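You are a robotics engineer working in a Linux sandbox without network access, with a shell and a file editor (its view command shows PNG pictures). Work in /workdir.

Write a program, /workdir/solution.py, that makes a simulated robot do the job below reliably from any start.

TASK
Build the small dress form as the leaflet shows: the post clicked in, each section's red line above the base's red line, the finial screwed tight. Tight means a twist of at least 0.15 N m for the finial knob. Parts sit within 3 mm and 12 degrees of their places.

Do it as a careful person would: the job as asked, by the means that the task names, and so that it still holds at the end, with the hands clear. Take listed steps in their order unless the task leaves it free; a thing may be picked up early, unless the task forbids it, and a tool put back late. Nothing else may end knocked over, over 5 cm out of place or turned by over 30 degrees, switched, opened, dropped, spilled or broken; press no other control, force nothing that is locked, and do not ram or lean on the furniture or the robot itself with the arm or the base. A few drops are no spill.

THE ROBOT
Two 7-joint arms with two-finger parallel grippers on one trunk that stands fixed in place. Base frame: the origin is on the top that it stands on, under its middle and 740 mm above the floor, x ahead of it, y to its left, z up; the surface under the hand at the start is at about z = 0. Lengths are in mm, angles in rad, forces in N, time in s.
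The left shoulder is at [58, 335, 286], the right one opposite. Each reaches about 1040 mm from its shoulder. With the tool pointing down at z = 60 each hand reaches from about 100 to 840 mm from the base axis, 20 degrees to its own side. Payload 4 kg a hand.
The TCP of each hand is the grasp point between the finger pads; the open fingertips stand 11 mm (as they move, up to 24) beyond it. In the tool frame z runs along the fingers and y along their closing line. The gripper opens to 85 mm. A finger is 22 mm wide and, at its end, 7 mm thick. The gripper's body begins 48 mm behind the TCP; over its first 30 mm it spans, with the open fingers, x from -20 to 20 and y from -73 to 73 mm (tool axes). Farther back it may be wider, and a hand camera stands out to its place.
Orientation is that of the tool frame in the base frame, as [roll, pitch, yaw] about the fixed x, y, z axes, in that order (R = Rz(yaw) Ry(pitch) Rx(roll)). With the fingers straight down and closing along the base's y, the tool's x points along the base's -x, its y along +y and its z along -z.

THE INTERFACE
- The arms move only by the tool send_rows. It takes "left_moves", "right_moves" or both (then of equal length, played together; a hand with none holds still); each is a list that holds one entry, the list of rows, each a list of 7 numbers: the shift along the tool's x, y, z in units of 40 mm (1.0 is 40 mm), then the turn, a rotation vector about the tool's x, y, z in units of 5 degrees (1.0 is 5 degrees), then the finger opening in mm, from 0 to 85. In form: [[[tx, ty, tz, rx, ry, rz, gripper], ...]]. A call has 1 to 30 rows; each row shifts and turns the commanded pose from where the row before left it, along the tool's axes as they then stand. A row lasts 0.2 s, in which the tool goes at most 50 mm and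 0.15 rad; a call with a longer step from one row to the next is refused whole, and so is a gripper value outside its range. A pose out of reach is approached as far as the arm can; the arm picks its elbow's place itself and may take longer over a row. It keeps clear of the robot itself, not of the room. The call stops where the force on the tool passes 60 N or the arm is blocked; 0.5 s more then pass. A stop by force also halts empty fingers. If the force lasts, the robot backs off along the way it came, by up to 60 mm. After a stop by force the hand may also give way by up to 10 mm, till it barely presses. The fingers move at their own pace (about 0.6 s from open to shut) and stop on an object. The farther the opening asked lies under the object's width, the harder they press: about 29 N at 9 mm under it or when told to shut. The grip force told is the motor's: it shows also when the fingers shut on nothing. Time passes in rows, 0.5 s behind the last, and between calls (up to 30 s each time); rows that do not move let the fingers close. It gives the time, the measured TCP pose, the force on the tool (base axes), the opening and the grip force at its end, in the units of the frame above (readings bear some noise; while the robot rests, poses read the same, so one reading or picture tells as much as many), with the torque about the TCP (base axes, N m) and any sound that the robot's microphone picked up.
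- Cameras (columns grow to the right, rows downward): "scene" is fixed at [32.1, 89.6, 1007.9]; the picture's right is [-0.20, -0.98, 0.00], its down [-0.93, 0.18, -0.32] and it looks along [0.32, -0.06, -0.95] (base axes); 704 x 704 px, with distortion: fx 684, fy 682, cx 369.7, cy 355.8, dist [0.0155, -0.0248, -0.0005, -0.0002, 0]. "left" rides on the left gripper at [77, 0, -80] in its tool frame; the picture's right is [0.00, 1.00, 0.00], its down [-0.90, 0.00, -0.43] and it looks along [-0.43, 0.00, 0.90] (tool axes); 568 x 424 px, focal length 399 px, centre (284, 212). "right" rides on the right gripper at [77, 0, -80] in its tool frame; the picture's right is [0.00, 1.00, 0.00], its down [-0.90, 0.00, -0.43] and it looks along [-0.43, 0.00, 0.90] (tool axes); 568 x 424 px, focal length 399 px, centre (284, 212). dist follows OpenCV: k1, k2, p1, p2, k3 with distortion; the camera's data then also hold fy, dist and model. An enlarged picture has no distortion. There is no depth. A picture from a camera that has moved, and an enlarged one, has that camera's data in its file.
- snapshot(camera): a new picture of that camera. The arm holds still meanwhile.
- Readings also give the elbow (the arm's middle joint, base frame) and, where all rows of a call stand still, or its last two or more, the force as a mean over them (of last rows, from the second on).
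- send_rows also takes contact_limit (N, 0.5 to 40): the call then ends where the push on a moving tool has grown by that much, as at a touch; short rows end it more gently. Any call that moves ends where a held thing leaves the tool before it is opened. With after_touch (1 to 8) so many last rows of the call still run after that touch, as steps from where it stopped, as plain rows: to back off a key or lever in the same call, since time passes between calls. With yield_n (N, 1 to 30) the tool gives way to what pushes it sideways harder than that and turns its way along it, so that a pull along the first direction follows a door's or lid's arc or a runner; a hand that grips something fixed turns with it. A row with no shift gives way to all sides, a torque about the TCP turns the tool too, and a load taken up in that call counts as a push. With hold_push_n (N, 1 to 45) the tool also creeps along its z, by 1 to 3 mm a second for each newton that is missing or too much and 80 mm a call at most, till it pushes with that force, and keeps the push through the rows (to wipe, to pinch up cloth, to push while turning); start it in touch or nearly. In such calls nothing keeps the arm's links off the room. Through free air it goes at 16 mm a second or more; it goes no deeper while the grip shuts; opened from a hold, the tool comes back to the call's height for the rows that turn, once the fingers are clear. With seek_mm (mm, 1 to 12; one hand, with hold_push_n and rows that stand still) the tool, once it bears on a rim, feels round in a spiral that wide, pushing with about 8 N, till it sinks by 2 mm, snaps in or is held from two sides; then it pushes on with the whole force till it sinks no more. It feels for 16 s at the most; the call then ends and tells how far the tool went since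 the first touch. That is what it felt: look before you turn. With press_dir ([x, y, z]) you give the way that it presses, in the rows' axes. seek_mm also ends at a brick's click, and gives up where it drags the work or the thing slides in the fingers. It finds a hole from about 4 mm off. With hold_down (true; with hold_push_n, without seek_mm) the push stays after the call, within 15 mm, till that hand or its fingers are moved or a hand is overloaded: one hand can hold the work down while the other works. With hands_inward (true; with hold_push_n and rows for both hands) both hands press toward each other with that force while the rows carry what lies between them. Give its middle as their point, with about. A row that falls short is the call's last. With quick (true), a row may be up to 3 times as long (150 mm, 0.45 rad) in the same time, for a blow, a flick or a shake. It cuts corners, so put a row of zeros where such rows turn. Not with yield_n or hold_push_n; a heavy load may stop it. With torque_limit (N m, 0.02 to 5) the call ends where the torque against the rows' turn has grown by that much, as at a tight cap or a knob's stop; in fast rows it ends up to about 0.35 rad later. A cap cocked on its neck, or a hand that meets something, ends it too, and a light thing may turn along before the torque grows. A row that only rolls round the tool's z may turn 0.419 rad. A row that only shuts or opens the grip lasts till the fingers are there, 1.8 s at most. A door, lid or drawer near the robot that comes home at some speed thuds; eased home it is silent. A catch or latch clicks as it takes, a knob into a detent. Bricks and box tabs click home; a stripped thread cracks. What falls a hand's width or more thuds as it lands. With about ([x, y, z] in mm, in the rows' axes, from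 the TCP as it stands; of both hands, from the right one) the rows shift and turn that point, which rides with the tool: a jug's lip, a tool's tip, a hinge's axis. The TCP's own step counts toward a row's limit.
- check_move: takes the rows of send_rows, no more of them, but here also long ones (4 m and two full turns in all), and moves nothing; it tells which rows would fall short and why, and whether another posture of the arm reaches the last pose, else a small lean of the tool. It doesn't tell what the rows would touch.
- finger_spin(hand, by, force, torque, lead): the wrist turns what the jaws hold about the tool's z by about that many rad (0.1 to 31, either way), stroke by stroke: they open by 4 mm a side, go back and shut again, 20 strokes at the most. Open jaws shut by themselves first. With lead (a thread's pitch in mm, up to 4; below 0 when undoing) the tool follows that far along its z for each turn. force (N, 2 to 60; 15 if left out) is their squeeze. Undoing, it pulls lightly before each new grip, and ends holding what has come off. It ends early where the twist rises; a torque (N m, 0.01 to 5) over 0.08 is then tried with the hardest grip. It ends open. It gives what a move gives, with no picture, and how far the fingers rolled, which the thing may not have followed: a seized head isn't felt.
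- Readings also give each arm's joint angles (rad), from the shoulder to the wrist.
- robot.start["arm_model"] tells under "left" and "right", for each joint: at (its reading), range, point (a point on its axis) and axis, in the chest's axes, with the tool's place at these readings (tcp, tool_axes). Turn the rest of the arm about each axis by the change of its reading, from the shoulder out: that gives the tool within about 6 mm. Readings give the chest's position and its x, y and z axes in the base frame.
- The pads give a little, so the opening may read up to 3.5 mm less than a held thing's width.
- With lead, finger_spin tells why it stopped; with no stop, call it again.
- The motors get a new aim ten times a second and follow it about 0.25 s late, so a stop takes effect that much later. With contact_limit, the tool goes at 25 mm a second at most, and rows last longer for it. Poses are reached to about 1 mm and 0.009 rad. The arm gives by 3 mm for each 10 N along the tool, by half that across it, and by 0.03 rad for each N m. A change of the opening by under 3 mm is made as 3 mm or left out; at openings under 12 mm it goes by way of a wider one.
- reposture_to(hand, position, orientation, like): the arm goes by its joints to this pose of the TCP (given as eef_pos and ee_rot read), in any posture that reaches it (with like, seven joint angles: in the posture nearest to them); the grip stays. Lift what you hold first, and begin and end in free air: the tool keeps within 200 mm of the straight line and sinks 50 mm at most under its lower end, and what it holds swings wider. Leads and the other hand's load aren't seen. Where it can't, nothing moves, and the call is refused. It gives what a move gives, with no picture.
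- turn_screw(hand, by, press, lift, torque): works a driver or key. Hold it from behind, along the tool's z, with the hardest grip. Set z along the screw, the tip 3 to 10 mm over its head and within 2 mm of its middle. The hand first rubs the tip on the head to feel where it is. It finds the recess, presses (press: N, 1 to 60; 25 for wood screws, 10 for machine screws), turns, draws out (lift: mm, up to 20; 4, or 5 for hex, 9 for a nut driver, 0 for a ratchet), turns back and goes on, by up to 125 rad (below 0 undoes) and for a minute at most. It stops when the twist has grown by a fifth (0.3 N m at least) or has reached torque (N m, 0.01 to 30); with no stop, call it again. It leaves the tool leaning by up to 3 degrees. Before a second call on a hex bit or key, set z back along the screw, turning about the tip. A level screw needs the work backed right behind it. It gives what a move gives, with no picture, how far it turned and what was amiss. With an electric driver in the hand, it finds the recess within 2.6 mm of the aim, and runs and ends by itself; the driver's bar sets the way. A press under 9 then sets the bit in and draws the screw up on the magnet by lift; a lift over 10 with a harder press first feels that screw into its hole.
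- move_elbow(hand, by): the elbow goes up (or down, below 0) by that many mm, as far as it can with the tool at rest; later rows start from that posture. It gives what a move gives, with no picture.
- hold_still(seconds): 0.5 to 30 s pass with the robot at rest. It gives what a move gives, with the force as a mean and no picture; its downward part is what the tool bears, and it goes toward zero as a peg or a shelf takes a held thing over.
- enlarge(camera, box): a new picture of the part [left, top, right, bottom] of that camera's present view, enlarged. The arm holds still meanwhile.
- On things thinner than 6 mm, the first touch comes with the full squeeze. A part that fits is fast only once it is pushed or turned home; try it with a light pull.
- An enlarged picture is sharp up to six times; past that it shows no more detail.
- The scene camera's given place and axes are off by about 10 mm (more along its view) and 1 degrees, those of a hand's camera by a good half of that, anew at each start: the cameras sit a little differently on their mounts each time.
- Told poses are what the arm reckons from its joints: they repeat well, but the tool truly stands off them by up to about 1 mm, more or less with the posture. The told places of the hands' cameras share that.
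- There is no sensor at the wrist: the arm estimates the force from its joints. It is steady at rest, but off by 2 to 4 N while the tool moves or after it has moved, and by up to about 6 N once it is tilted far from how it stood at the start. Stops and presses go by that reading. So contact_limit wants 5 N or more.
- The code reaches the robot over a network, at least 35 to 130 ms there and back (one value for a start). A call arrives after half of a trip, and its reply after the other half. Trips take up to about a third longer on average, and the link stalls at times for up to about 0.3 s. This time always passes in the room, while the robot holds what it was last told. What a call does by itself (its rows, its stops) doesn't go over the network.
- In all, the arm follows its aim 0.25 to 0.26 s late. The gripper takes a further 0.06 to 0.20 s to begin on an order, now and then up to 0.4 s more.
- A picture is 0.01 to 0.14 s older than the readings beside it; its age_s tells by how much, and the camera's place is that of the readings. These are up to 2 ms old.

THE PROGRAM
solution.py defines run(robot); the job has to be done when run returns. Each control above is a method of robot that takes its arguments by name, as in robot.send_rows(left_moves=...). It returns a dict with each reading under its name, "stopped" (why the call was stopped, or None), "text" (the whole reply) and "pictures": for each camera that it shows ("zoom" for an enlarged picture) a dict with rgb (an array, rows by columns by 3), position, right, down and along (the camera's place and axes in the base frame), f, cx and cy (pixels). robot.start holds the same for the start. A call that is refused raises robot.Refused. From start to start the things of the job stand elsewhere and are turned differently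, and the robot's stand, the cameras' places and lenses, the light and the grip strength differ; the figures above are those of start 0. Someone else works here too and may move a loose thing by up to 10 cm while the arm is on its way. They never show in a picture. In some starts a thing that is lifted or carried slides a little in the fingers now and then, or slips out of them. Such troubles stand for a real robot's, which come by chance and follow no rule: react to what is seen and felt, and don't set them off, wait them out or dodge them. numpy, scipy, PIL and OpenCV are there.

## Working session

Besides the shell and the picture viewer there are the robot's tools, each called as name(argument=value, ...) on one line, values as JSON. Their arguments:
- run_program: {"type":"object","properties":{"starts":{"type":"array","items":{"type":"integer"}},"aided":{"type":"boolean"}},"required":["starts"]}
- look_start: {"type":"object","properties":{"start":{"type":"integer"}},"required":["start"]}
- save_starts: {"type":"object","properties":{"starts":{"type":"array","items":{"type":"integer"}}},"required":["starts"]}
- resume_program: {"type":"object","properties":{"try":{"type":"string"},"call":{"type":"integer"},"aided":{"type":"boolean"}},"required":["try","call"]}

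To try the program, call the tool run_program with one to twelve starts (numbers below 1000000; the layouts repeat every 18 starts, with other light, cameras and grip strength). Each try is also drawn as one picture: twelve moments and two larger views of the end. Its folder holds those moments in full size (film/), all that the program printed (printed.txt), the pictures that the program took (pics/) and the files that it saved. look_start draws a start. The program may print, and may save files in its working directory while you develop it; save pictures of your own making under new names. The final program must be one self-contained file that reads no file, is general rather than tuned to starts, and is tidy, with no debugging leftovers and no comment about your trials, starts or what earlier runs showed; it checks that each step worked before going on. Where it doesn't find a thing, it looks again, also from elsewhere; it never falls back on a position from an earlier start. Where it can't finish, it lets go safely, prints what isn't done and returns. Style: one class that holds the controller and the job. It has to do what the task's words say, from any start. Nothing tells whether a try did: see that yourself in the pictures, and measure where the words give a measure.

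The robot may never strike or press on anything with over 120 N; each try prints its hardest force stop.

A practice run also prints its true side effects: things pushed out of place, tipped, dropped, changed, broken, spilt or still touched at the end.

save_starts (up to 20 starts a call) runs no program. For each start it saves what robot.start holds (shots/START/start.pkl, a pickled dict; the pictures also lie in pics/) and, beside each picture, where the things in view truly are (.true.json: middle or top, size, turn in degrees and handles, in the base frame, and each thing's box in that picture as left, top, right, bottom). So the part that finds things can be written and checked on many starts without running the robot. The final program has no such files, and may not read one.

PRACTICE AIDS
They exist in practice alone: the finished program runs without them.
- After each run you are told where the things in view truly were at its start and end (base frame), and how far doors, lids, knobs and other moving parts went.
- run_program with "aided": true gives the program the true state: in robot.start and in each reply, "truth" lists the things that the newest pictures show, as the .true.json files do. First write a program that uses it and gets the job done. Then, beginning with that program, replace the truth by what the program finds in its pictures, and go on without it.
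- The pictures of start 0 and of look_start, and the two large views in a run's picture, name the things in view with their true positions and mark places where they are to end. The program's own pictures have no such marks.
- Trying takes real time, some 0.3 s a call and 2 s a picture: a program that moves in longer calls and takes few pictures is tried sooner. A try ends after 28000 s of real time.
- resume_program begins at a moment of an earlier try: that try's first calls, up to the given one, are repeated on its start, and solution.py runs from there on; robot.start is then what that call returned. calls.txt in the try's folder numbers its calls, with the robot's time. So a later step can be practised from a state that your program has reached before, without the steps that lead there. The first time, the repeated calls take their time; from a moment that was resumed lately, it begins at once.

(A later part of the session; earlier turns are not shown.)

```bash
cd /workdir && sed -n 901,1330p solution.py
```

```text
        aims = np.vstack([*(lift(height) @ tools for height in (40, 100, 170, 260)), tools @ lift(-80), between])
        near, fits = self.solve(hand, np.vstack([*[ends] * 5, guesses]), aims, 8)
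        far = rng.normal(ends[picks] / 2 + ends[0] / 2, scatter).clip(low + 0.1, high - 0.1)
        return np.vstack([*self.trail[hand][-16:], near[fits & ((low + 0.1 < near) & (near < high - 0.1)).all(1)], far])

    def find_way(self, hand, goals, costs, margin):
        """Picks a goal posture and those to pass on the way, so that arm, hand and load stay clear by the margin.

        It searches a random roadmap for the cheapest way and tests only the links that such a way uses; a barred link
        makes those like it dearer. With a load, a short and low way is the cheaper one.
        """
        tree, balls, ends = self.obstacles(hand), self.load_balls(hand), np.vstack([self.joints(hand), goals])

        def gap(q):
            tools = self.chain(hand, q)[0]
            ground = (carry(tools, balls[:, :3])[..., 2] - balls[:, 3]).min(1) - BOARD
            return np.min([self.hand_gap(tree, tools, balls), self.arm_gap(hand, tree, q), ground], 0)

        @functools.cache
        def barred(a, b, stride):
            q = np.linspace(nodes[a], nodes[b], 3 + int(np.abs(nodes[b] - nodes[a]).sum() / stride))
            need = np.min([np.minimum(margin, room[i] - 3 + 12 * np.abs(q - nodes[i]).sum(1)) for i in (a, b)], 0)
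            return (gap(q) <= need).any()

        nodes = np.vstack([ends, self.waypoints(hand, ends)])
        room = gap(nodes)
        keep = (room > margin * 0.6) | (np.arange(len(nodes)) < len(ends))
        nodes, room = nodes[keep], room[keep]
        apart = np.abs(nodes - nodes[:, None]).sum(2) ** 2
        lengths = 1 + apart / 4
        if self.laden(hand):
            tools, points, axes = self.chain(hand, nodes)
            runs = 400 * (nodes - nodes[:, None]) @ leverage(tools, points, axes)[..., :3]
            risks = norm(runs, axis=2) * np.maximum(tools[:, 2, 3, None] + runs[..., 2] / 4, 60)
            lengths += (risks + risks.T) / 5000
        for _ in range(1000):
            distances, before = dijkstra(lengths, indices=0, return_predecessors=True)
            way = [1 + np.argmin(costs + distances[1:len(ends)] / 10)]
            if before[way[0]] < 0:
                break
            while way[0]:
                way.insert(0, before[way[0]])
            link = next((link for stride in (0.4, 0.06) for link in zip(way, way[1:]) if barred(*link, stride)), None)
            if link is None:
                return way[-1] - 1, list(nodes[way])
            lengths += 2 * np.outer(np.exp(-apart[link[0]] / 16), np.exp(-apart[link[1]] / 2))
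            lengths[link] = np.inf
        return None, None

    def swing(self, hand, a, b, goal=None):
        """Goes from posture `a` to `b`, in parts so short that the tool keeps a tame course; gently with a load."""
        tools, (bulge, stride) = self.chain(hand, np.linspace(a, b, 9))[0], (6, 0.5) if self.laden(hand) else (70, 1.7)
        places = tools[:, :3, 3]
        tame = (norm(places - np.linspace(places[0], places[-1], 9), axis=1).max() < bulge
                and places[:, 2].min() > places[[0, -1], 2].min() - 25 and np.abs(b - a).max() < stride)
        pose = tools[-1] if goal is None else goal
        if tame:
            if self.laden(hand) and self.glide(hand, pose, 20) and np.abs(self.joints(hand) - b).max() < 0.15:
                return True
            try:
                reply = self.robot.reposture_to(hand=hand, position=pose[:3, 3].tolist(), like=b.tolist(),
                                                orientation=Rotation.from_matrix(pose[:3, :3]).as_euler("xyz").tolist())
                self.aim[hand] = pose
                return not self.note(reply)["stopped"] and np.abs(self.joints(hand) - b).max() < 0.6
            except self.robot.Refused:
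                if np.abs(b - a).max() < 0.3:
                    return False
        return self.swing(hand, a, (a + b) / 2) and self.swing(hand, (a + b) / 2, b, goal)

    def travel(self, hand, goals, cost, q):
        """Takes the tool through free air to the cheapest goal that it can get to, and tells which, or None."""
        order = []
        for i, k in zip(*np.unravel_index(np.argsort(cost, None)[:np.isfinite(cost).sum()], cost.shape)):
            if len(order) < 48 and all(np.abs(q[i, k] - q[other]).sum() > 0.5 for other in order):
                order.append((i, k))
        for count, margin in ((12, 25), (48, 25), (48, 15), (48, 15)):
            some = tuple(np.transpose(order[:count]))
            best, way = self.find_way(hand, q[some], cost[some], margin) if order else (None, None)
            if way is not None:
                i = order.pop(best)[0]
                self.trail[hand] += way
                if all(self.swing(hand, a, b, goals[i] if b is way[-1] else None) for a, b in zip(way, way[1:])):
                    return i
        return None

    def rate_poses(self, hand, goals):
        routes = np.array(goals)[None, :, None]
        (cost,), (q,) = self.rate(hand, self.obstacles(hand), routes, [[self.state[hand + "_width"]]])
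        return cost, q

    def go_to_any(self, hand, goals, costs=0.0):
        cost, q = self.rate_poses(hand, goals)
        return self.travel(hand, goals, cost + np.reshape(costs, (-1, 1)), q) is not None

    def picture(self, hand, point=None, radius=None):
        """A picture by the hand's camera, enlarged round `point` if one is given.

        The camera's place is told more steadily than the tool's, so it corrects the tool's, by their usual offset.
        """
        if point is None:
            shot = self.robot.snapshot(camera=hand)["pictures"][hand]
        else:
            x, y, z = carry(inv(self.aim[hand] @ LENS @ self.mounts[hand]), point)
            size = np.array([284.0, 212.0])
            half = size * np.clip(399 * radius / max(z, 1) / 212, 1 / 6, 1)
            middle = np.clip(size + 399 * np.array([x, y]) / max(z, 1), half, 2 * size - half)
            box = np.round([*(middle - half), *(middle + half)]).astype(int).tolist()
            shot = self.robot.enlarge(camera=hand, box=box)["pictures"]["zoom"]
        axes = Rotation.from_matrix(np.column_stack([shot["right"], shot["down"], shot["along"]])).as_matrix()
        told = frame(axes, shot["position"])
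        self.lenses[hand].append(carry(inv(self.reading(hand)), shot["position"]))
        self.aim[hand] = told @ inv(frame(LENS[:3, :3], np.median(self.lenses[hand], 0)))
        return SimpleNamespace(rgb=shot["rgb"], f=shot["f"], centre=np.array([shot["cx"], shot["cy"]]) - 0.5, cache={},
                               camera=told @ self.mounts[hand], tool=self.aim[hand], width=self.state[hand + "_width"])

    # Looking

    def view(self, point, yaw, lean, distance):
        """The tool pose from which the camera looks at a point."""
        tool = leaning(yaw, lean)
        camera = tool @ LENS
        return frame(tool[:3, :3], point - camera[:3, 2] * distance - camera[:3, 3])

    def face(self, hand, point, yaw, lean, distance):
        """Aims the camera at a point, from about the direction given."""
        ways = np.array(list(itertools.product((0, -20, 20, -45, 45, -75, 75), (0, -10, 10))))
        goals = [self.view(point, yaw + more, lean + up, distance) for more, up in ways]
        return self.go_to_any(hand, goals, np.abs(ways) @ (0.04, 0.1))

    def park(self, hand):
        if abs(self.aim[hand][1, 3]) < 440 or self.aim[hand][2, 3] < 400:
            self.go_to_any(hand, [leaning(-yaw * SIDE[hand], 0, (250, 470 * SIDE[hand], 430)) for yaw in (0, 60, 120)])

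    def look(self, hand, point=None, radius=None):
        """A picture with the material of each pixel."""
        shot = self.picture(hand, point, radius)
        if hand not in self.table:
            self.table[hand] = table_colour(shot)
        shot.labels = np.where(unmasked(shot), materials(shot, self.table[hand]), UNSEEN)
        shot.labels[[0, -1]] = shot.labels[:, [0, -1]] = UNSEEN
        return shot

    def map_room(self, shots):
        """Places the leaflet, which leans back from its lower edge, and the walls round it; tells whether it shows."""
        sheets = []
        for shot in shots:
            areas = ndimage.label(ndimage.binary_opening(np.isin(shot.labels, (PAPER, STEEL)), np.ones((7, 7))))[0]
            white = np.bincount(areas.ravel(), (shot.labels == PAPER).ravel()) > 1500
            paper = rays(shot, np.argwhere(white[areas] & (areas > 0))[:, ::-1], 0)
            paper = paper[(paper[:, 0] > 280) & (np.abs(paper[:, 1]) < 420)]
            if len(paper) > 1000:
                turned = {angle: carry(spun(-angle), paper) for angle in range(-12, 13)}
                edges = {angle: points[points[:, 0] < np.percentile(points[:, 0], 0.2) + 15]
                         for angle, points in turned.items()}
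                angle = max(edges, key=lambda angle: len(edges[angle]))
                x, y, _ = edges[angle].T
                corner = (np.percentile(x, 10) - 4, y.min() - 8, 0)
                sheets.append(carry(spun(angle), sheet_points(corner, (0, np.ptp(y) + 16, 0), (135, 0, 265), 10)))
        if not sheets:
            return False
        self.room = np.vstack(sheets)
        self.extent = np.maximum(table_extent(shots), (self.room[:, 0].mean() + 120, 600))
        return True

    def map_ground(self, shots):
        """Adds what the pictures show of the table's extent, of the boards and of the cloth that lies about."""
        self.extent = np.maximum(self.extent, table_extent(shots))
        cells = np.dstack([*(np.indices(GRID_SHAPE) * CELL + GRID[:, None, None]), np.full(GRID_SHAPE, 5.0)])
        for shot in shots:
            self.sightings += [labels_at(shot, cells) == material for material in (TABLE, WOOD)]
        unknown = self.sightings.sum(0) == 0
        nearest = ndimage.distance_transform_edt(unknown, return_distances=False, return_indices=True)
        board = ndimage.binary_opening((self.sightings[1] > self.sightings[0])[tuple(nearest)], np.ones((9, 9)))
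        self.floor = BOARD * ndimage.binary_dilation(board, np.ones((5, 5)))
        space = np.array([cells[::5, ::5] + UP * height for height in (5, 35, 65, 95)])
        seen = np.array([labels_at(shot, space) for shot in shots])
        cloth = (seen == BLUE).any(0) & np.isin(seen, (BLUE, STEEL, BLACK, UNSEEN)).all(0)
        cloth = ndimage.binary_opening(cloth & ((seen != UNSEEN).sum(0) > 1), np.ones((1, 3, 3)))
        self.room = np.vstack([self.room, space[np.logical_and.accumulate(cloth)]])

    def loose(self):
        return [name for name in ORDER if name not in self.built]

    def covers(self, name):
        """The other parts of the form, which may hide some of this one, in its own frame."""
        return [(other, inv(self.poses[name]) @ self.poses[other]) for other in ("base", *self.built) if other != name]

    def place(self, name, pose):
        """Notes where a part is. The base stands level, and what is built on it goes along."""
        if name == "base":
            pose = frame(at=pose[:3, 3] * [1, 1, 0]) @ spun(np.degrees(np.arctan2(pose[1, 0], pose[0, 0])))
            self.poses.update({other: pose @ relative for other, relative in self.covers(name)})
        self.poses[name] = pose

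    def calibrate(self, hand):
        """Finds how the camera sits on the hand, from views of the base all round; tells whether they agree."""
        middle, views = carry(self.poses["base"], 20 * UP), []
        for yaw, lean, distance in ((150, 25, 400), *((yaw, 0, 270) for yaw in (150, 90, 30, -30)), (-60, -20, 300)):
            if self.face(hand, middle, -SIDE[hand] * yaw, lean, distance):
                shot = self.picture(hand, middle, 100)
                pose, score = fit("base", self.poses["base"], [shot], (15, 15, 15, 2, 2, 5), (16, 10, 6, 3, 2, 1.2, 1))
                if score > 0.42:
                    views.append((shot.camera @ inv(self.mounts[hand]), inv(shot.camera) @ pose @ lift(20)))
        if len(views) < 4:
            return False

        def misses(x):
            base = inv(frame(turn(UP * x[8]) @ self.poses["base"][:3, :3], (x[6], x[7], 20)))
            gaps = np.array([untwist(base @ told @ twist(x[:6]) @ seen) for told, seen in views])
            return np.concatenate([(gaps * [1, 1, 0.5, 50, 50, 100]).ravel(), x[:6] * np.repeat([0.05, 25], 3)])

        answer = least_squares(misses, [0] * 6 + [*middle[:2], 0], loss="soft_l1", f_scale=0.5)
        self.mounts[hand] = twist(answer.x[:6])
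        self.place("base", frame(turn(UP * answer.x[8]) @ self.poses["base"][:3, :3], (*answer.x[6:8], 0)))
        return np.sort(np.abs(answer.fun[:-6]).reshape(-1, 6).max(1))[-2] < 2.5

    def survey(self, middle, yaw, names):
        """Looks at the table round `middle` from above and from two sides, and tells which of the parts it finds."""
        hand = HANDS[int(middle[1] < 0)]
        self.park(OTHER[hand])
        if not self.face(hand, np.array([*middle[:2], 0.0]), yaw, 25, 620):
            return []
        self.jaws(hand, 85)
        wide = [self.look(hand)]
        self.extent = np.maximum(self.extent, table_extent(wide))
        tree, marks = self.obstacles(hand, *(ORDER if "base" in names else self.loose()), "base"), []
        for kind in ([name for name in kind if name in names] for kind in KINDS):
            for name in kind:
                for place in places(name, wide[0], tree, len(kind) + 1):
                    if all(mark.kind != kind or norm(mark.place - place) > SHAPES[name].span for mark in marks):
                        radius = 1.1 * SHAPES[name].span + 22
                        shots = [self.look(hand, place, radius)]
                        marks.append(SimpleNamespace(kind=kind, place=place, radius=radius, shots=shots))
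        if marks and (self.built or "base" not in names):
            for side in (90 * SIDE[hand], -90 * SIDE[hand]):
                if self.face(hand, np.mean([mark.place for mark in marks], 0), side, -10, 480):
                    wide.append(self.look(hand))
                    for mark in marks:
                        if labels_at(wide[-1], mark.place) != UNSEEN and in_sight(mark.place, wide[-1], tree, 9):
                            mark.shots.append(self.look(hand, mark.place, mark.radius))
            self.map_ground(wide)
        covers = self.covers("base") if "base" in names else []
        results, found = [], {}
        for mark in marks:
            for tumbled in (False, True)[:1 + bool(self.built)]:
                tried = [(*recognise(name, mark.place, mark.shots, covers, tumbled), name) for name in mark.kind]
                results += tried
                if max(score for score, _, _ in tried) > 0.5:
                    break
        for score, pose, name in sorted(results, key=lambda result: -result[0]):
            at = carry(pose, SHAPES[name].middle)
            if (score > (0.3 if name == "post" else 0.42) and name not in found and at[2] < 75
                    and all(norm(at - other) > 20 for other in found.values())):
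                found[name] = at
                self.place(name, bedded(name, pose))
        return list(found)

    def search(self, wanted, near=None):
        """Looks over the table, first round `near`, until it has seen the wanted parts; tells whether it has."""
        wanted = set(wanted)
        half = ((310, 240, 0), (260, 380, -60), (400, 330, 0), (270, 60, -90), (300, 520, 0), (140, 160, -120))
        stations = [((x, side * y), side * yaw) for side in (1, -1) for x, y, yaw in half]
        if near is not None:
            near = np.clip(near[:2], (260, -420), (420, 420))
            stations.sort(key=lambda station: norm(near - station[0]))
            stations = [(near, 0), (near, -90 * np.sign(near[1])), *stations]
        for middle, yaw in stations:
            names = [name for kind in KINDS if wanted & set(kind) for name in kind if name not in self.built]
            wanted -= set(self.survey(middle, yaw, names))
            if not wanted:
                return True
        return False

    def get_bearings(self):
        """Maps the room, finds the base, calibrates both cameras on it and finds the other parts."""
        for hand in HANDS:
            self.glide(hand, lift(max(0, 420 - self.aim[hand][2, 3])) @ self.aim[hand])
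        self.room = sheet_points((0, -900, 280), (0, 1800, 0), (600, 0, 0), 20)
        for ahead, aside in ((330, 200), (400, 80), (400, 320)):
            shots = []
            for hand in HANDS:
                self.park(OTHER[hand])
                self.face(hand, np.array([ahead, aside * SIDE[hand], 0]), 0, 25, 620)
                shots.append(self.look(hand))
            if self.map_room(shots):
                break
        else:
            raise Unfinished("the leaflet is nowhere to be seen")
        if not self.search(["base"], np.array([300, -10])):
            raise Unfinished("the base is nowhere to be seen")
        for hand in HANDS[::-1]:
            self.park(OTHER[hand])
            if not self.calibrate(hand):
                self.search(["base"], self.poses["base"][:3, 3])
                self.calibrate(hand)
        for hand, shot in zip(HANDS, shots):
            shot.camera = shot.camera @ self.mounts[hand]
        self.map_room(shots)
        found = self.survey((310, 240), 0, SECTIONS) + self.survey((310, -240), 0, ("post", "disc", "finial"))
        if set(ORDER) - set(found):
            self.search(set(ORDER) - set(found), np.array([260, 380 if set(SECTIONS) - set(found) else -380]))
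        if "post" in self.poses:
            cradle = carry(self.poses["post"], list(itertools.product((-14, 0, 14), [0], (35, 122, 200))))
            self.room = np.vstack([self.room, cradle[cradle[:, 2] > 22], cradle[cradle[:, 2] > 22] - 10 * UP])

    def close_up(self, hand, name, pose):
        shape = SHAPES[name]
        return self.picture(hand, carry(pose, shape.middle), 1.15 * shape.span + 8)

    def stereo(self, hand, point, radius):
        """Two pictures of a place, from either side of where the hand stands."""
        start, shots = self.aim[hand], []
        for side in (-20, 20):
            self.glide(hand, start @ frame(at=(0, side, 0)), 14)
            shots.append(self.picture(hand, point, radius))
        return shots

    def watch(self, hand, point, radius):
        """Two pictures of a place, from directions far apart that neither the other arm nor its fingers block."""
        ways = np.array(list(itertools.product(range(0, 360, 20), (-40, -25), (320, 430), (0, 90, 180, 270))))
        goals = np.array([self.view(point, *way[:3]) @ LENS @ spun(way[3]) @ inv(LENS) for way in ways])
        eyes = (goals @ LENS)[:, :3, 3]
        gaps = cKDTree(self.arm_points(OTHER[hand])).query(np.linspace(point, eyes, 25)[5:])[0].min(0)
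        bearings, sights, first, shots = unit(eyes[:, :2] - point[:2]), unit(eyes - point), None, []
        blind = np.maximum(45 - gaps, 0) / 5 + ways[:, 2] / 100
        if self.held:
            blind += 20 * np.maximum(np.abs(sights @ self.aim[self.held.hand][:3, 1]) - 0.55, 0)
        alike = 12 * (bearings @ bearings.T) ** 4 + np.interp(sights @ sights.T, (0.8, 0.97, 0.98), (0, 30, 1000))
        for _ in range(2):
            cost, q = self.rate_poses(hand, goals)
            cost += blind[:, None]
            pairing = alike[first] if shots else (alike + cost.min(1)).min(1)
            first = self.travel(hand, goals, cost + pairing[:, None], q)
            if first is None:
                raise Mishap("there is no view of it")
            shots.append(self.look(hand, point, radius))
        return shots

    def measure(self, name, pose, shots, doubt, covers=()):
        """Fits a part's pose to pictures, starting `doubt` mm or so from it."""
        swing = min(15, 70 * doubt / SHAPES[name].span)
        reaches = [reach for reach in (12, 8, 5, 3, 2, 1.5, 1, 1) if reach <= 2 * doubt]
        return fit(name, pose, shots, (doubt, doubt, doubt, swing, swing, 1.5 * doubt), reaches, covers)

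    # Planning

    def seat(self, name):
        """Where a part sits in the finished form."""
        stack = sum(SHAPES[part].height for part in ORDER[1:ORDER.index(name)])
        return self.poses["base"] @ lift(SOCKET_FLOOR + COLLAR * (name != "post") + stack)

    def entry(self, name):
        """How far over its seat a part is clear of what it goes into or onto."""
        return (SOCKET_RIM if name == "post" else SOCKET_FLOOR + SHAPES["post"].height) - self.seat(name)[2, 3]

    def rate_grips(self, hand, name, choice, places, rise, taking, caution=0):
        """Costs and postures for each grip at each place, to take the part up there or to put it down."""
        routes = np.array([[[lift(rise) @ tool, lift(rise / 2) @ tool, tool, tool @ lift(-BACK_OFF)]
                            for tool in places @ grip.pose] for grip in choice])
        return self.rate(hand, self.obstacles(hand, name), routes[:, :, ::-1] if taking else routes,
                         [(grip.width, grip.gape) for grip in choice], caution)

    def crossing(self, hand, tools):
        """What it costs that the wrist stands on the other arm's side, from where that arm has to watch."""
        return 8 * np.maximum(SIDE[hand] * tools[:, 1, 2] - 0.2, 0)

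    def free_places(self, name, near):
        """For some free spots, the nearest first: the poses in which a part may be let go there, and which fit."""
        shape, tree = SHAPES[name], self.obstacles("left", name)
        size = int(2 * (shape.radii.max() + 10) / CELL)
        flat = ndimage.maximum_filter(self.floor, size) == ndimage.minimum_filter(self.floor, size)
        cells = np.argwhere((flat & (self.sightings.sum(0) > 0))[::8, ::8]) * 8
        spots = np.column_stack([cells * CELL + GRID, self.floor[tuple(cells.T)]])
        spots = spots[(np.abs(spots[:, :2] - (340, 0)) < (180, 450)).all(1)]
        spots = spots[tree.query(spots + 20 * UP)[0] > np.clip(shape.span + 25, 50, 80)]
        chosen = []
        for spot in spots[np.argsort(norm(spots - near, axis=1))]:
            if len(chosen) < 10 and all(norm(spot - other[:3, 3]) > 100 for other in chosen):
                chosen.append(frame(at=spot))
        places = np.reshape(chosen, (-1, 1, 4, 4)) @ layings(name)[0]
        return places, self.hand_gap(tree, lift(6) @ places, part_balls(name)) > 10

    def plan(self, name, choice, shunned):
        """The next leg for a part, if any: hand, grip, and where to set it down for a new grip (None: onto the form).

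        It weighs all chains of grips and resting places, and rates a grip at a spot once the best chain uses it.
        """
        pose, (lying, states, risks, tilted) = self.poses[name], layings(name)
        holds, (places, fits) = list(itertools.product(HANDS, range(len(choice)))), self.free_places(name, pose[:3, 3])
        effort = np.array([2 + choice[i].cost + 2 * shunned.count((hand, i)) for hand, i in holds])
        take, put = (np.hstack([self.rate_grips(hand, name, choice, place @ SYMMETRY[name], *manner)[0].min((1, 2))
                                for hand in HANDS])
                     for place, *manner in ((pose, 60, True), (self.seat(name), self.entry(name) + HOVER, False, 3)))
        put[[choice[i].pose[2, 2] > (-0.99 if name == "finial" else 0) for _, i in holds]] = np.inf
        put += [self.crossing(hand, self.seat(name) @ SYMMETRY[name] @ choice[i].pose).min() for hand, i in holds]
        low = np.array([[(carry(lying @ grip.pose, balls[:, :3])[..., 2] - balls[:, 3]).min(1) < 1
                         for balls in (hand_balls(round(grip.width)), hand_balls(round(grip.gape)))]
                        for grip in choice]).any(1)
        table = np.where(np.tile(low, (2, 1))[:, None] | ~fits | self.begun(name, pose), np.inf, 0)
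        unrated = np.ones((*table.shape[:2], 1))
        firsts, detours = np.unique(states, return_index=True)[1], norm((places - pose)[..., :3, 3], axis=2) / 400
        for attempt in range(400):
            laying = table + unrated * (0.6 + attempt / 50)
            lifting, finish = np.where(tilted, np.inf, laying), put + effort
            for _ in range(3):
                by_state = np.minimum.reduceat((lifting + finish[:, None, None]).min(0), firsts, axis=1)
                onward = by_state[:, states] + risks + detours
                finish = np.minimum(put, (laying + onward).min((1, 2), initial=np.inf)) + effort
            first = hold = np.argmin(take + finish)
            if np.isinf(take[first] + finish[first]):
                break
            stops, links = [], []
            while finish[hold] < put[hold] + effort[hold]:
                spot, k = np.unravel_index(np.argmin(laying[hold] + onward), onward.shape)
                links.append((hold, spot))
                hold = np.argmin(lifting[:, spot, states == states[k]].min(1) + finish)
                links.append((hold, spot))
                stops.append(places[spot, k])
            links = [link for link in links if unrated[link]]
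            if not links:
                return *holds[first], stops[0] if stops else None
            for hold, spot in links:
                (hand, i), some = holds[hold], np.isfinite(table[hold, spot])
                if unrated[hold, spot]:
                    (cost,), _ = self.rate_grips(hand, name, [choice[i]], places[spot, some], 60, False, 3)
                    table[hold, spot, some] = cost.min(1)
                unrated[hold, spot] = 0
        return None

    # Handling
```

```bash
cd /workdir && sed -n 1331,1750p solution.py
```

```text
    def nudge(self, hand, goal, stride, limit):
        """Glides on through a passing rise of force, but not against a lasting one; tells whether it got there."""
        if self.glide(hand, goal, stride, contact_limit=limit):
            return True
        self.glide(hand, frame(at=3 * unit(self.aim[hand][:3, 3] - goal[:3, 3])) @ self.aim[hand], 3)
        return self.glide(hand, goal, stride, contact_limit=limit)

    def approach(self, hand, name, grip, pose):
        """Puts the open fingers round a part, looking at it again on the way in; tells its pose."""
        shape, covers = SHAPES[name], self.covers(name) if self.begun(name, pose) else []
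        shots = self.stereo(hand, carry(pose, shape.middle), 1.15 * shape.span + 12)
        for back, doubt in ((30, 4), (0, 2), (0, 1.5)):
            pose, score = self.measure(name, pose, shots, doubt, covers)
            if score < 0.3 or norm(carry(pose, shape.middle) - carry(self.poses[name], shape.middle)) > 12:
                raise Mishap("it is no longer where it was")
            if back and not self.glide(hand, pose @ grip.pose @ lift(-BACK_OFF), 14):
                raise Mishap("it is out of reach")
            goal = pose @ grip.pose @ lift(-back)
            if not self.nudge(hand, goal, 5, 10):
                if back or norm((self.aim[hand] - goal)[:3, 3]) > 5:
                    raise Mishap("something is in the fingers' way")
                self.glide(hand, self.aim[hand] @ lift(-3), 3)
                return lift(2) @ pose
            if doubt > 1.5:
                shots.append(self.close_up(hand, name, pose))
                if self.measure(name, pose, shots[-1:], 2, covers)[1] < 0.25:
                    raise Mishap("it is no longer where it was")
        return pose

    def take(self, hand, name, grip, target, rise):
        """Goes to a part, in a posture from which the way to the target is short, and closes the fingers on it."""
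        poses = self.poses[name] @ SYMMETRY[name]
        (cost,), (q,) = self.rate_grips(hand, name, [grip], poses, 60, True)
        strain, later = self.rate_grips(hand, name, [grip], target @ SYMMETRY[name], rise, False)
        cost += (strain.ravel() + 0.5 * np.abs(q[:, :, None] - later.reshape(-1, 7)).sum(3)).min(2)
        self.busy = hand
        self.jaws(hand, grip.gape)
        way = self.travel(hand, poses @ grip.pose @ lift(-BACK_OFF), cost, q)
        if way is None:
            raise Mishap("the way to it is barred")
        pose = self.approach(hand, name, grip, poses[way])
        width = self.jaws(hand, 0)
        if name == "post" and abs(width + grip.width - 2 * sum(BAR[:2])) < 3:
            pose = pose @ spun(90)
        elif not -4 < grip.width - width < min(9, grip.width / 3):
            raise Mishap("the fingers did not close on it")
        if name in SECTIONS:
            self.jaws(hand, width - EASE)
        self.held = SimpleNamespace(hand=hand, name=name, grip=grip, width=width, origin=pose,
                                    pose=inv(self.aim[hand]) @ pose)
        del self.poses[name]

    def carried(self):
        return self.aim[self.held.hand] @ self.held.pose

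    def hold_in(self, shots):
        """Measures how the held part sits between the pads, where it may have slid or swung."""
        held, tool = self.held, self.aim[self.held.hand]
        tips = [spun(angle) @ frame(at=(0, held.width / 2 + 3, tip_reach(held.width))) for angle in (0, 180)]

        def slid(x, z, angle):
            start = frame(at=(x, 0, z)) @ spun(angle, (0, 1, 0)) @ held.pose
            return self.measure(held.name, tool @ start, shots, 4, [("finger", inv(start) @ tip) for tip in tips])

        pose, score = slid(0, 0, 0)
        if score < 0.7:
            fits = [slid(x, z, angle) for x, z in ((0, 0), (-8, 0), (8, 0), (0, 8), (0, -8)) for angle in (-12, 0, 12)]
            pose, score = max([(pose, score + 0.03), *fits], key=lambda result: result[1])
        if score < 0.22:
            raise Mishap("it does not sit in the fingers as it should")
        held.pose = inv(tool) @ pose

    def check_hold(self):
        """Looks at the held part with the same hand's camera, which tells the larger slides if enough of it shows."""
        shots = [self.close_up(self.held.hand, self.held.name, self.carried())]
        if 0 < self.measure(self.held.name, self.carried(), shots, 2)[1] < 0.4:
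            self.hold_in(shots)

    def hoist(self, least=0):
        """Raises the held part by at least so much, and off the form if it is on it."""
        held = self.held
        rise = max(least, self.at_form(held.name, self.carried(), 25) * (self.entry(held.name) + HOVER - self.height()))
        self.glide(held.hand, lift(rise) @ self.aim[held.hand], 10)

    def bring(self, places, rise, costs=0.0):
        """Carries the held part to `rise` over the easiest of the places, and tells which that is."""
        held = self.held
        grip = SimpleNamespace(pose=inv(held.pose), width=held.grip.width, gape=held.grip.gape)
        for spare, caution in ((1.5, 0), (8, -2)):
            raised = lift(spare) @ places
            (cost,), (q,) = self.rate_grips(held.hand, held.name, [grip], raised, rise - spare, False, caution)
            way = self.travel(held.hand, lift(rise) @ places @ grip.pose, cost + np.reshape(costs, (-1, 1)), q)
            if way is not None:
                return places[way]
        raise Mishap("the way on is barred")

    def in_reach(self, place, rise):
        """Whether the arm, in the posture it has, can lower the held part from `rise` onto a place and stay clear.

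        With a joint at its end, the arm would swing its elbow of its own accord.
        """
        hand, body = self.held.hand, hand_balls(0)[hand_balls(0)[:, 2] < -100]
        (low, high), tree, q = self.links[hand]["range"].T, self.obstacles(hand), self.joints(hand)[None]
        for height in np.linspace(rise, 2, 5):
            tool = lift(height) @ place @ inv(self.held.pose)
            q, fits = self.solve(hand, q, tool[None], 8)
            gap = min(self.arm_gap(hand, tree, q)[0], self.hand_gap(tree, tool, body))
            if not fits[0] or np.minimum(q - low, high - q).min() < 0.015 or gap < -5:
                return False
        return True

    def steer(self, pose, stride, limit):
        """Moves the held part straight to a pose; tells whether it got there without touching."""
        return self.nudge(self.held.hand, pose @ inv(self.held.pose), stride, limit)

    def release(self, pose):
        """Lets go of the held part, which is taken to be in this pose."""
        held = self.held
        self.poses[held.name], self.held = pose, None
        self.withdraw(held.hand, held.grip.gape)

    def withdraw(self, hand, gape):
        """Opens the fingers and takes them off what is near: straight back, or also upward where that is clearer."""
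        self.jaws(hand, gape)
        ways = np.array([(BACK_OFF, 0), (BACK_OFF, 30), (50, 0), (50, 50), (30, 90), (0, 180)])
        ends = np.array([lift(up) @ self.aim[hand] @ lift(-back) for back, up in ways])
        gaps = self.hand_gap(self.obstacles(hand), np.linspace(self.aim[hand], ends, 12), hand_balls(round(gape)))
        best = np.argmax(np.minimum(gaps[-1], 10) + 2 * np.minimum(gaps.min(0), 0) - np.arange(len(ways)))
        if gaps[0, best] < 60 and gaps[-1, best] > min(gaps[0, best], 0):
            self.glide(hand, ends[best], 12)

    def set_down(self, place):
        """Lowers the held part onto a place on the table or a board, and lets go."""
        if self.steer(lift(5) @ place, 5, 8):
            self.steer(lift(-5) @ place, 0.8, 5)
        self.release(place)

    def put_back(self):
        """Sets the held part down on a free spot, upright if it can be, or else where it came from."""
        held = self.held
        self.park(OTHER[held.hand])
        self.hoist()
        with contextlib.suppress(Mishap):
            self.check_hold()
        places, fits = (values[:5] for values in self.free_places(held.name, self.carried()[:3, 3]))
        places = np.vstack([[held.origin], places[fits]])
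        back = np.inf if self.begun(held.name, held.origin) else 0
        costs = np.hstack([back, (2 * fits + layings(held.name)[2])[fits]])
        steep = (places @ inv(held.pose))[:, 2, 2] < -0.1
        self.set_down(self.bring(places[steep], 60, costs[steep]))

    def shove(self, name):
        """Pushes a part that lies where no hand can grip it toward open ground, with the shut fingers."""
        pose, tree = self.poses[name], self.obstacles("left", name)
        skin, routes, costs = carry(pose, SHAPES[name].skin), [], []
        middle, low = skin.mean(0), skin[:, 2].min()
        for heading in ROUND[::2, :3, 0]:
            push, behind = frame(at=70 * heading), middle + heading * (((skin - middle) @ heading).min() - 20)
            ends = [frame(at=distance * heading + 6 * UP) @ pose for distance in (20, 50)]
            room = np.minimum(self.hand_gap(tree, np.array(ends), part_balls(name)), 80).sum()
            cost = norm(ends[1][:2, 3] - (340, 0)) / 40 - room / 10 + 3 * self.chance.random()
            for height, yaw, lean in itertools.product((4, 9, 13, 18), range(0, 360, 45), (0, 30, 50, 65)):
                if height < np.ptp(skin[:, 2]):
                    tool = leaning(yaw, lean, (*behind[:2], low + height)) @ lift(-tip_reach(0))
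                    routes.append([tool @ lift(-BACK_OFF), tool, push @ tool, push @ tool @ lift(-BACK_OFF)])
                    costs.append(cost + height / 10 + lean / 30)
        routes = np.array(routes)
        costs = np.where(self.hand_gap(cKDTree(skin), routes[:, 1], hand_balls(0)) > 1, costs, np.inf)
        rated = {hand: self.rate(hand, self.obstacles(hand, name), routes[None], [[0]]) for hand in HANDS}
        self.busy = hand = min(HANDS, key=lambda hand: (rated[hand][0][0] + costs[:, None]).min())
        self.jaws(hand, 0)
        way = self.travel(hand, routes[:, 0], rated[hand][0][0] + costs[:, None], rated[hand][1][0])
        if way is not None:
            if self.nudge(hand, routes[way, 1], 5, 8):
                self.nudge(hand, routes[way, 2], 4, 8)
            self.glide(hand, self.aim[hand] @ lift(-BACK_OFF), 12)

    # The steps of the leaflet

    def height(self):
        """How far the held part is over its seat."""
        return (self.carried() - self.seat(self.held.name))[2, 3]

    def lower(self, height, stride, limit):
        """Moves the held part straight down to a height over its seat; tells whether it is there."""
        if self.height() > height:
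            self.steer(lift(height - self.height()) @ self.carried(), stride, limit)
        return self.height() < height + 1

    def press(self, force, **options):
        """Pushes the held part straight down."""
        hand = self.held.hand
        self.rest(hand, 3, hold_push_n=force, press_dir=(-self.aim[hand][2, :3]).tolist(), **options)
        self.aim[hand] = frame(self.aim[hand][:3, :3], self.state[hand + "_eef_pos"])

    def seek(self, force):
        """Feels round for the way in; tells whether the part is still in line, as a small one may swing in the grip."""
        self.press(force, seek_mm=3)
        if self.held.name in KINDS[-1]:
            self.check_hold()
        return self.begun(self.held.name, self.carried())

    def watch_foot(self, hand, name, pose):
        shape = SHAPES[name]
        return self.watch(hand, carry(pose, UP * min(shape.height / 4, 15)), min(2.4 * shape.span, 75))

    def follow_form(self, anchor, shots):
        """Corrects the form's place by pictures of its base or its post; tells whether it stands about where it did."""
        pose = self.poses[anchor]
        slack = (4, 4, 1, 0.05, 0.05, 0.3)
        found, score = fit(anchor, pose, shots, slack, (8, 5, 3, 2, 1.5, 1, 1), self.covers(anchor))
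        if score > 0.35:
            self.place("base", found @ inv(pose) @ self.poses["base"])
        return score > 0.35

    def hover(self):
        """Carries the held part to over the form, turned in the way that suits the arm best."""
        held = self.held
        seats = self.seat(held.name) @ SYMMETRY[held.name]
        seat = self.bring(seats, self.entry(held.name) + HOVER, self.crossing(held.hand, seats @ inv(held.pose)))
        held.turned = inv(seats[0]) @ seat

    def line_up(self):
        """Brings the held part to just over its entry, by what the free hand's camera shows of it and of the form."""
        held = self.held
        anchor, entry = "base" if held.name == "post" else "post", self.entry(held.name)
        for _ in range(5):
            shots = self.watch_foot(OTHER[held.hand], held.name, lift(-10) @ self.carried())
            if not self.follow_form(anchor, shots):
                raise Mishap(f"the {anchor} is no longer where it was")
            self.hold_in(shots)
            seat, rise = self.seat(held.name) @ held.turned, entry + HOVER
            near = shift(held.name, self.carried(), lift(rise) @ seat) < 7
            self.park(OTHER[held.hand])
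            if self.in_reach(seat, rise):
                self.steer(lift(rise) @ seat, 5, 10)
            if not self.in_reach(seat, rise):
                self.hover()
            elif near:
                return self.lower(entry + 3, 3, 8)
        raise Mishap("it cannot be lined up")

    def click_post(self):
        """Feels the held post into the base and pushes until it clicks; tells whether it did."""
        self.clicked = False
        if not self.lower(6, 1.5, 7):
            self.seek(15)
        for force in (30, 42):
            if self.height() < 10 and not self.clicked:
                self.press(force)
        return self.clicked

    def thread(self):
        """Lowers the held part over the post until it rests on its seat; tells whether it did."""
        hand, engaged = self.held.hand, max(2, self.entry(self.held.name) - STUD - 4)
        for _ in range(4):
            if self.lower(engaged, 1.5, 6) and self.lower(5, 4, 12):
                self.glide(hand, lift(-3 - self.height()) @ self.aim[hand], 1, contact_limit=7)
                return True
            if not self.seek(8):
                break
        return False

    def spin(self, hand, by, torque):
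        reply = self.note(self.robot.finger_spin(hand=hand, by=by, force=15, lead=1.0, torque=torque))
        return "rose to the torque" in reply["text"]

    def screw(self):
        """Sets the held finial on the stud and turns it until it is tight; tells whether it found the stud."""
        held = self.held
        self.lower(2, 0.7, 5)
        if self.height() > 8.5 and not (self.seek(8) and self.height() < 8.5):
            return False
        self.held = None
        self.tight = any(self.spin(held.hand, 25, 0.21) for _ in range(5))
        self.spin(held.hand, 3, 0.3)
        return True

    def mount(self):
        """Puts the held part on the form and lets go of it."""
        held = self.held
        step = {"post": self.click_post, "finial": self.screw}.get(held.name, self.thread)
        if not (self.begun(held.name, held.origin) and step()):
            self.hoist(60)
            self.check_hold()
            self.hover()
            for _ in range(3):
                self.line_up()
                if step():
                    break
                self.hoist()
            else:
                raise Mishap("it does not go into its place")
        self.held = held
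        self.release(self.seat(held.name))

    def at_form(self, name, pose, distance):
        return norm((pose - self.seat(name))[:2, 3]) < distance

    def begun(self, name, pose):
        """Whether a part in this pose is on the form, however loosely."""
        return self.at_form(name, pose, 8) and pose[2, 2] > 0.9 and (pose - self.seat(name))[2, 3] > -5

    def done(self, name):
        off = inv(self.seat(name)) @ self.poses[name]
        return (self.begun(name, self.poses[name]) and off[2, 3] < 3 and (name not in SECTIONS or off[0, 0] > 0.985)
                and {"post": self.clicked, "finial": self.tight}.get(name, True))

    def locate(self, name):
        """Looks for a part that was last at the form, on its seat or caught on the stud; tells whether it is there."""
        self.park(self.busy)
        self.last_seen = self.poses.pop(name, self.last_seen)
        for height in (0, self.entry(name) - STUD)[:self.at_form(name, self.last_seen, 200) * (1 + (name in SECTIONS))]:
            self.poses[name] = start = lift(height) @ self.seat(name)
            shots = self.watch_foot(OTHER[self.busy], name, start)
            for guess in (start, lift(5) @ start, *(start @ spun(angle) for angle in (-20, 20) if height)):
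                pose, score = self.measure(name, guess, shots, 4, self.covers(name))
                if (score > (0.33 if name in SECTIONS else 0.48) and self.begun(name, pose)
                        and (name == "post" or score > 0.6 or coloured(name, pose, shots))):
                    self.poses[name] = pose
                    return True
            del self.poses[name]
        return False

    def recover(self, name):
        """Empties the hand, gets it clear, and finds the base and the part anew."""
        if self.held:
            self.put_back()
        else:
            self.withdraw(self.busy, self.opening[self.busy] or 45)
        self.park(OTHER[self.busy])
        middle = carry(self.poses["base"], 20 * UP)
        if not (self.follow_form("base", self.watch(self.busy, middle, 90)) or self.search(["base"], middle)):
            raise Mishap("the base is nowhere to be seen")
        if not (self.locate(name) or self.search([name], self.last_seen[:3, 3])):
            raise Mishap("it is nowhere to be seen")

    def advance(self, name, shunned):
        """Takes a part one leg on: onto the form, or to a place on the table where it gets a new grip."""
        for hand in HANDS:
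            self.park(hand)
        for spare in (24 if name in SECTIONS else 18, 9):
            leg = self.plan(name, grips(name, spare), shunned)
            if leg:
                break
        else:
            if not self.begun(name, self.poses[name]):
                self.shove(name)
            raise Mishap("no hand can grip it where it lies")
        hand, choice, place = leg
        shunned.append((hand, choice))
        if place is None:
            self.take(hand, name, grips(name, spare)[choice], self.seat(name), self.entry(name) + HOVER)
            self.mount()
            if not self.locate(name):
                raise Mishap("it is not seen on the form")
            return
        self.take(hand, name, grips(name, spare)[choice], place, 60)
        self.hoist(60)
        self.check_hold()
        place = self.bring(place @ SYMMETRY[name], 60)
        self.check_hold()
        if not self.in_reach(place, 60):
            place = self.bring(place @ SYMMETRY[name], 60)
        self.set_down(place)
        shunned.pop()
        if place[2, 2] < 0.99 and not self.search([name], place[:3, 3]):
            raise Mishap("it is nowhere to be seen")

    def install(self, name):
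        """Works at a part until it is seen to be in its place."""
        self.current, shunned, mishaps, astray = name, [], [], name not in self.poses
        for _ in range(40):
            try:
                if astray:
                    self.recover(name)
                else:
                    self.advance(name, shunned)
                astray = False
            except (Mishap, self.robot.Refused) as mishap:
                mishaps.append(str(mishap))
                if mishaps.count(mishaps[-1]) > 7:
                    raise Unfinished(f"{name}: {mishap}") from None
                print(f"{name}: {mishap}; trying again")
                astray = True
            if not astray and self.done(name):
                self.poses[name] = self.seat(name)
                self.built.append(name)
                return
        raise Unfinished(f"the {name} would not go on")

    def let_go(self):
        """Frees the hand that holds a part: on a free spot, or else on whatever lies right under it."""
        with contextlib.suppress(Mishap, self.robot.Refused):
            self.put_back()
        if self.held:
            with contextlib.suppress(Mishap):
                self.steer(lift(-self.carried()[2, 3] - 50) @ self.carried(), 4, 6)
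                self.release(self.carried())

    def build(self):
        """Does the job, or as much of it as can be done, and leaves the hands empty and clear."""
        try:
            self.get_bearings()
            for name in ORDER:
                self.install(name)
            print("The dress form is built.")
        except Exception as error:
            print(f"Stopped ({error}). Not in place: {', '.join(self.loose())}.")
            if self.held:
                self.let_go()
        for hand in HANDS:
            self.park(hand)


def run(robot):
    DressFormBuilder(robot).build()
```

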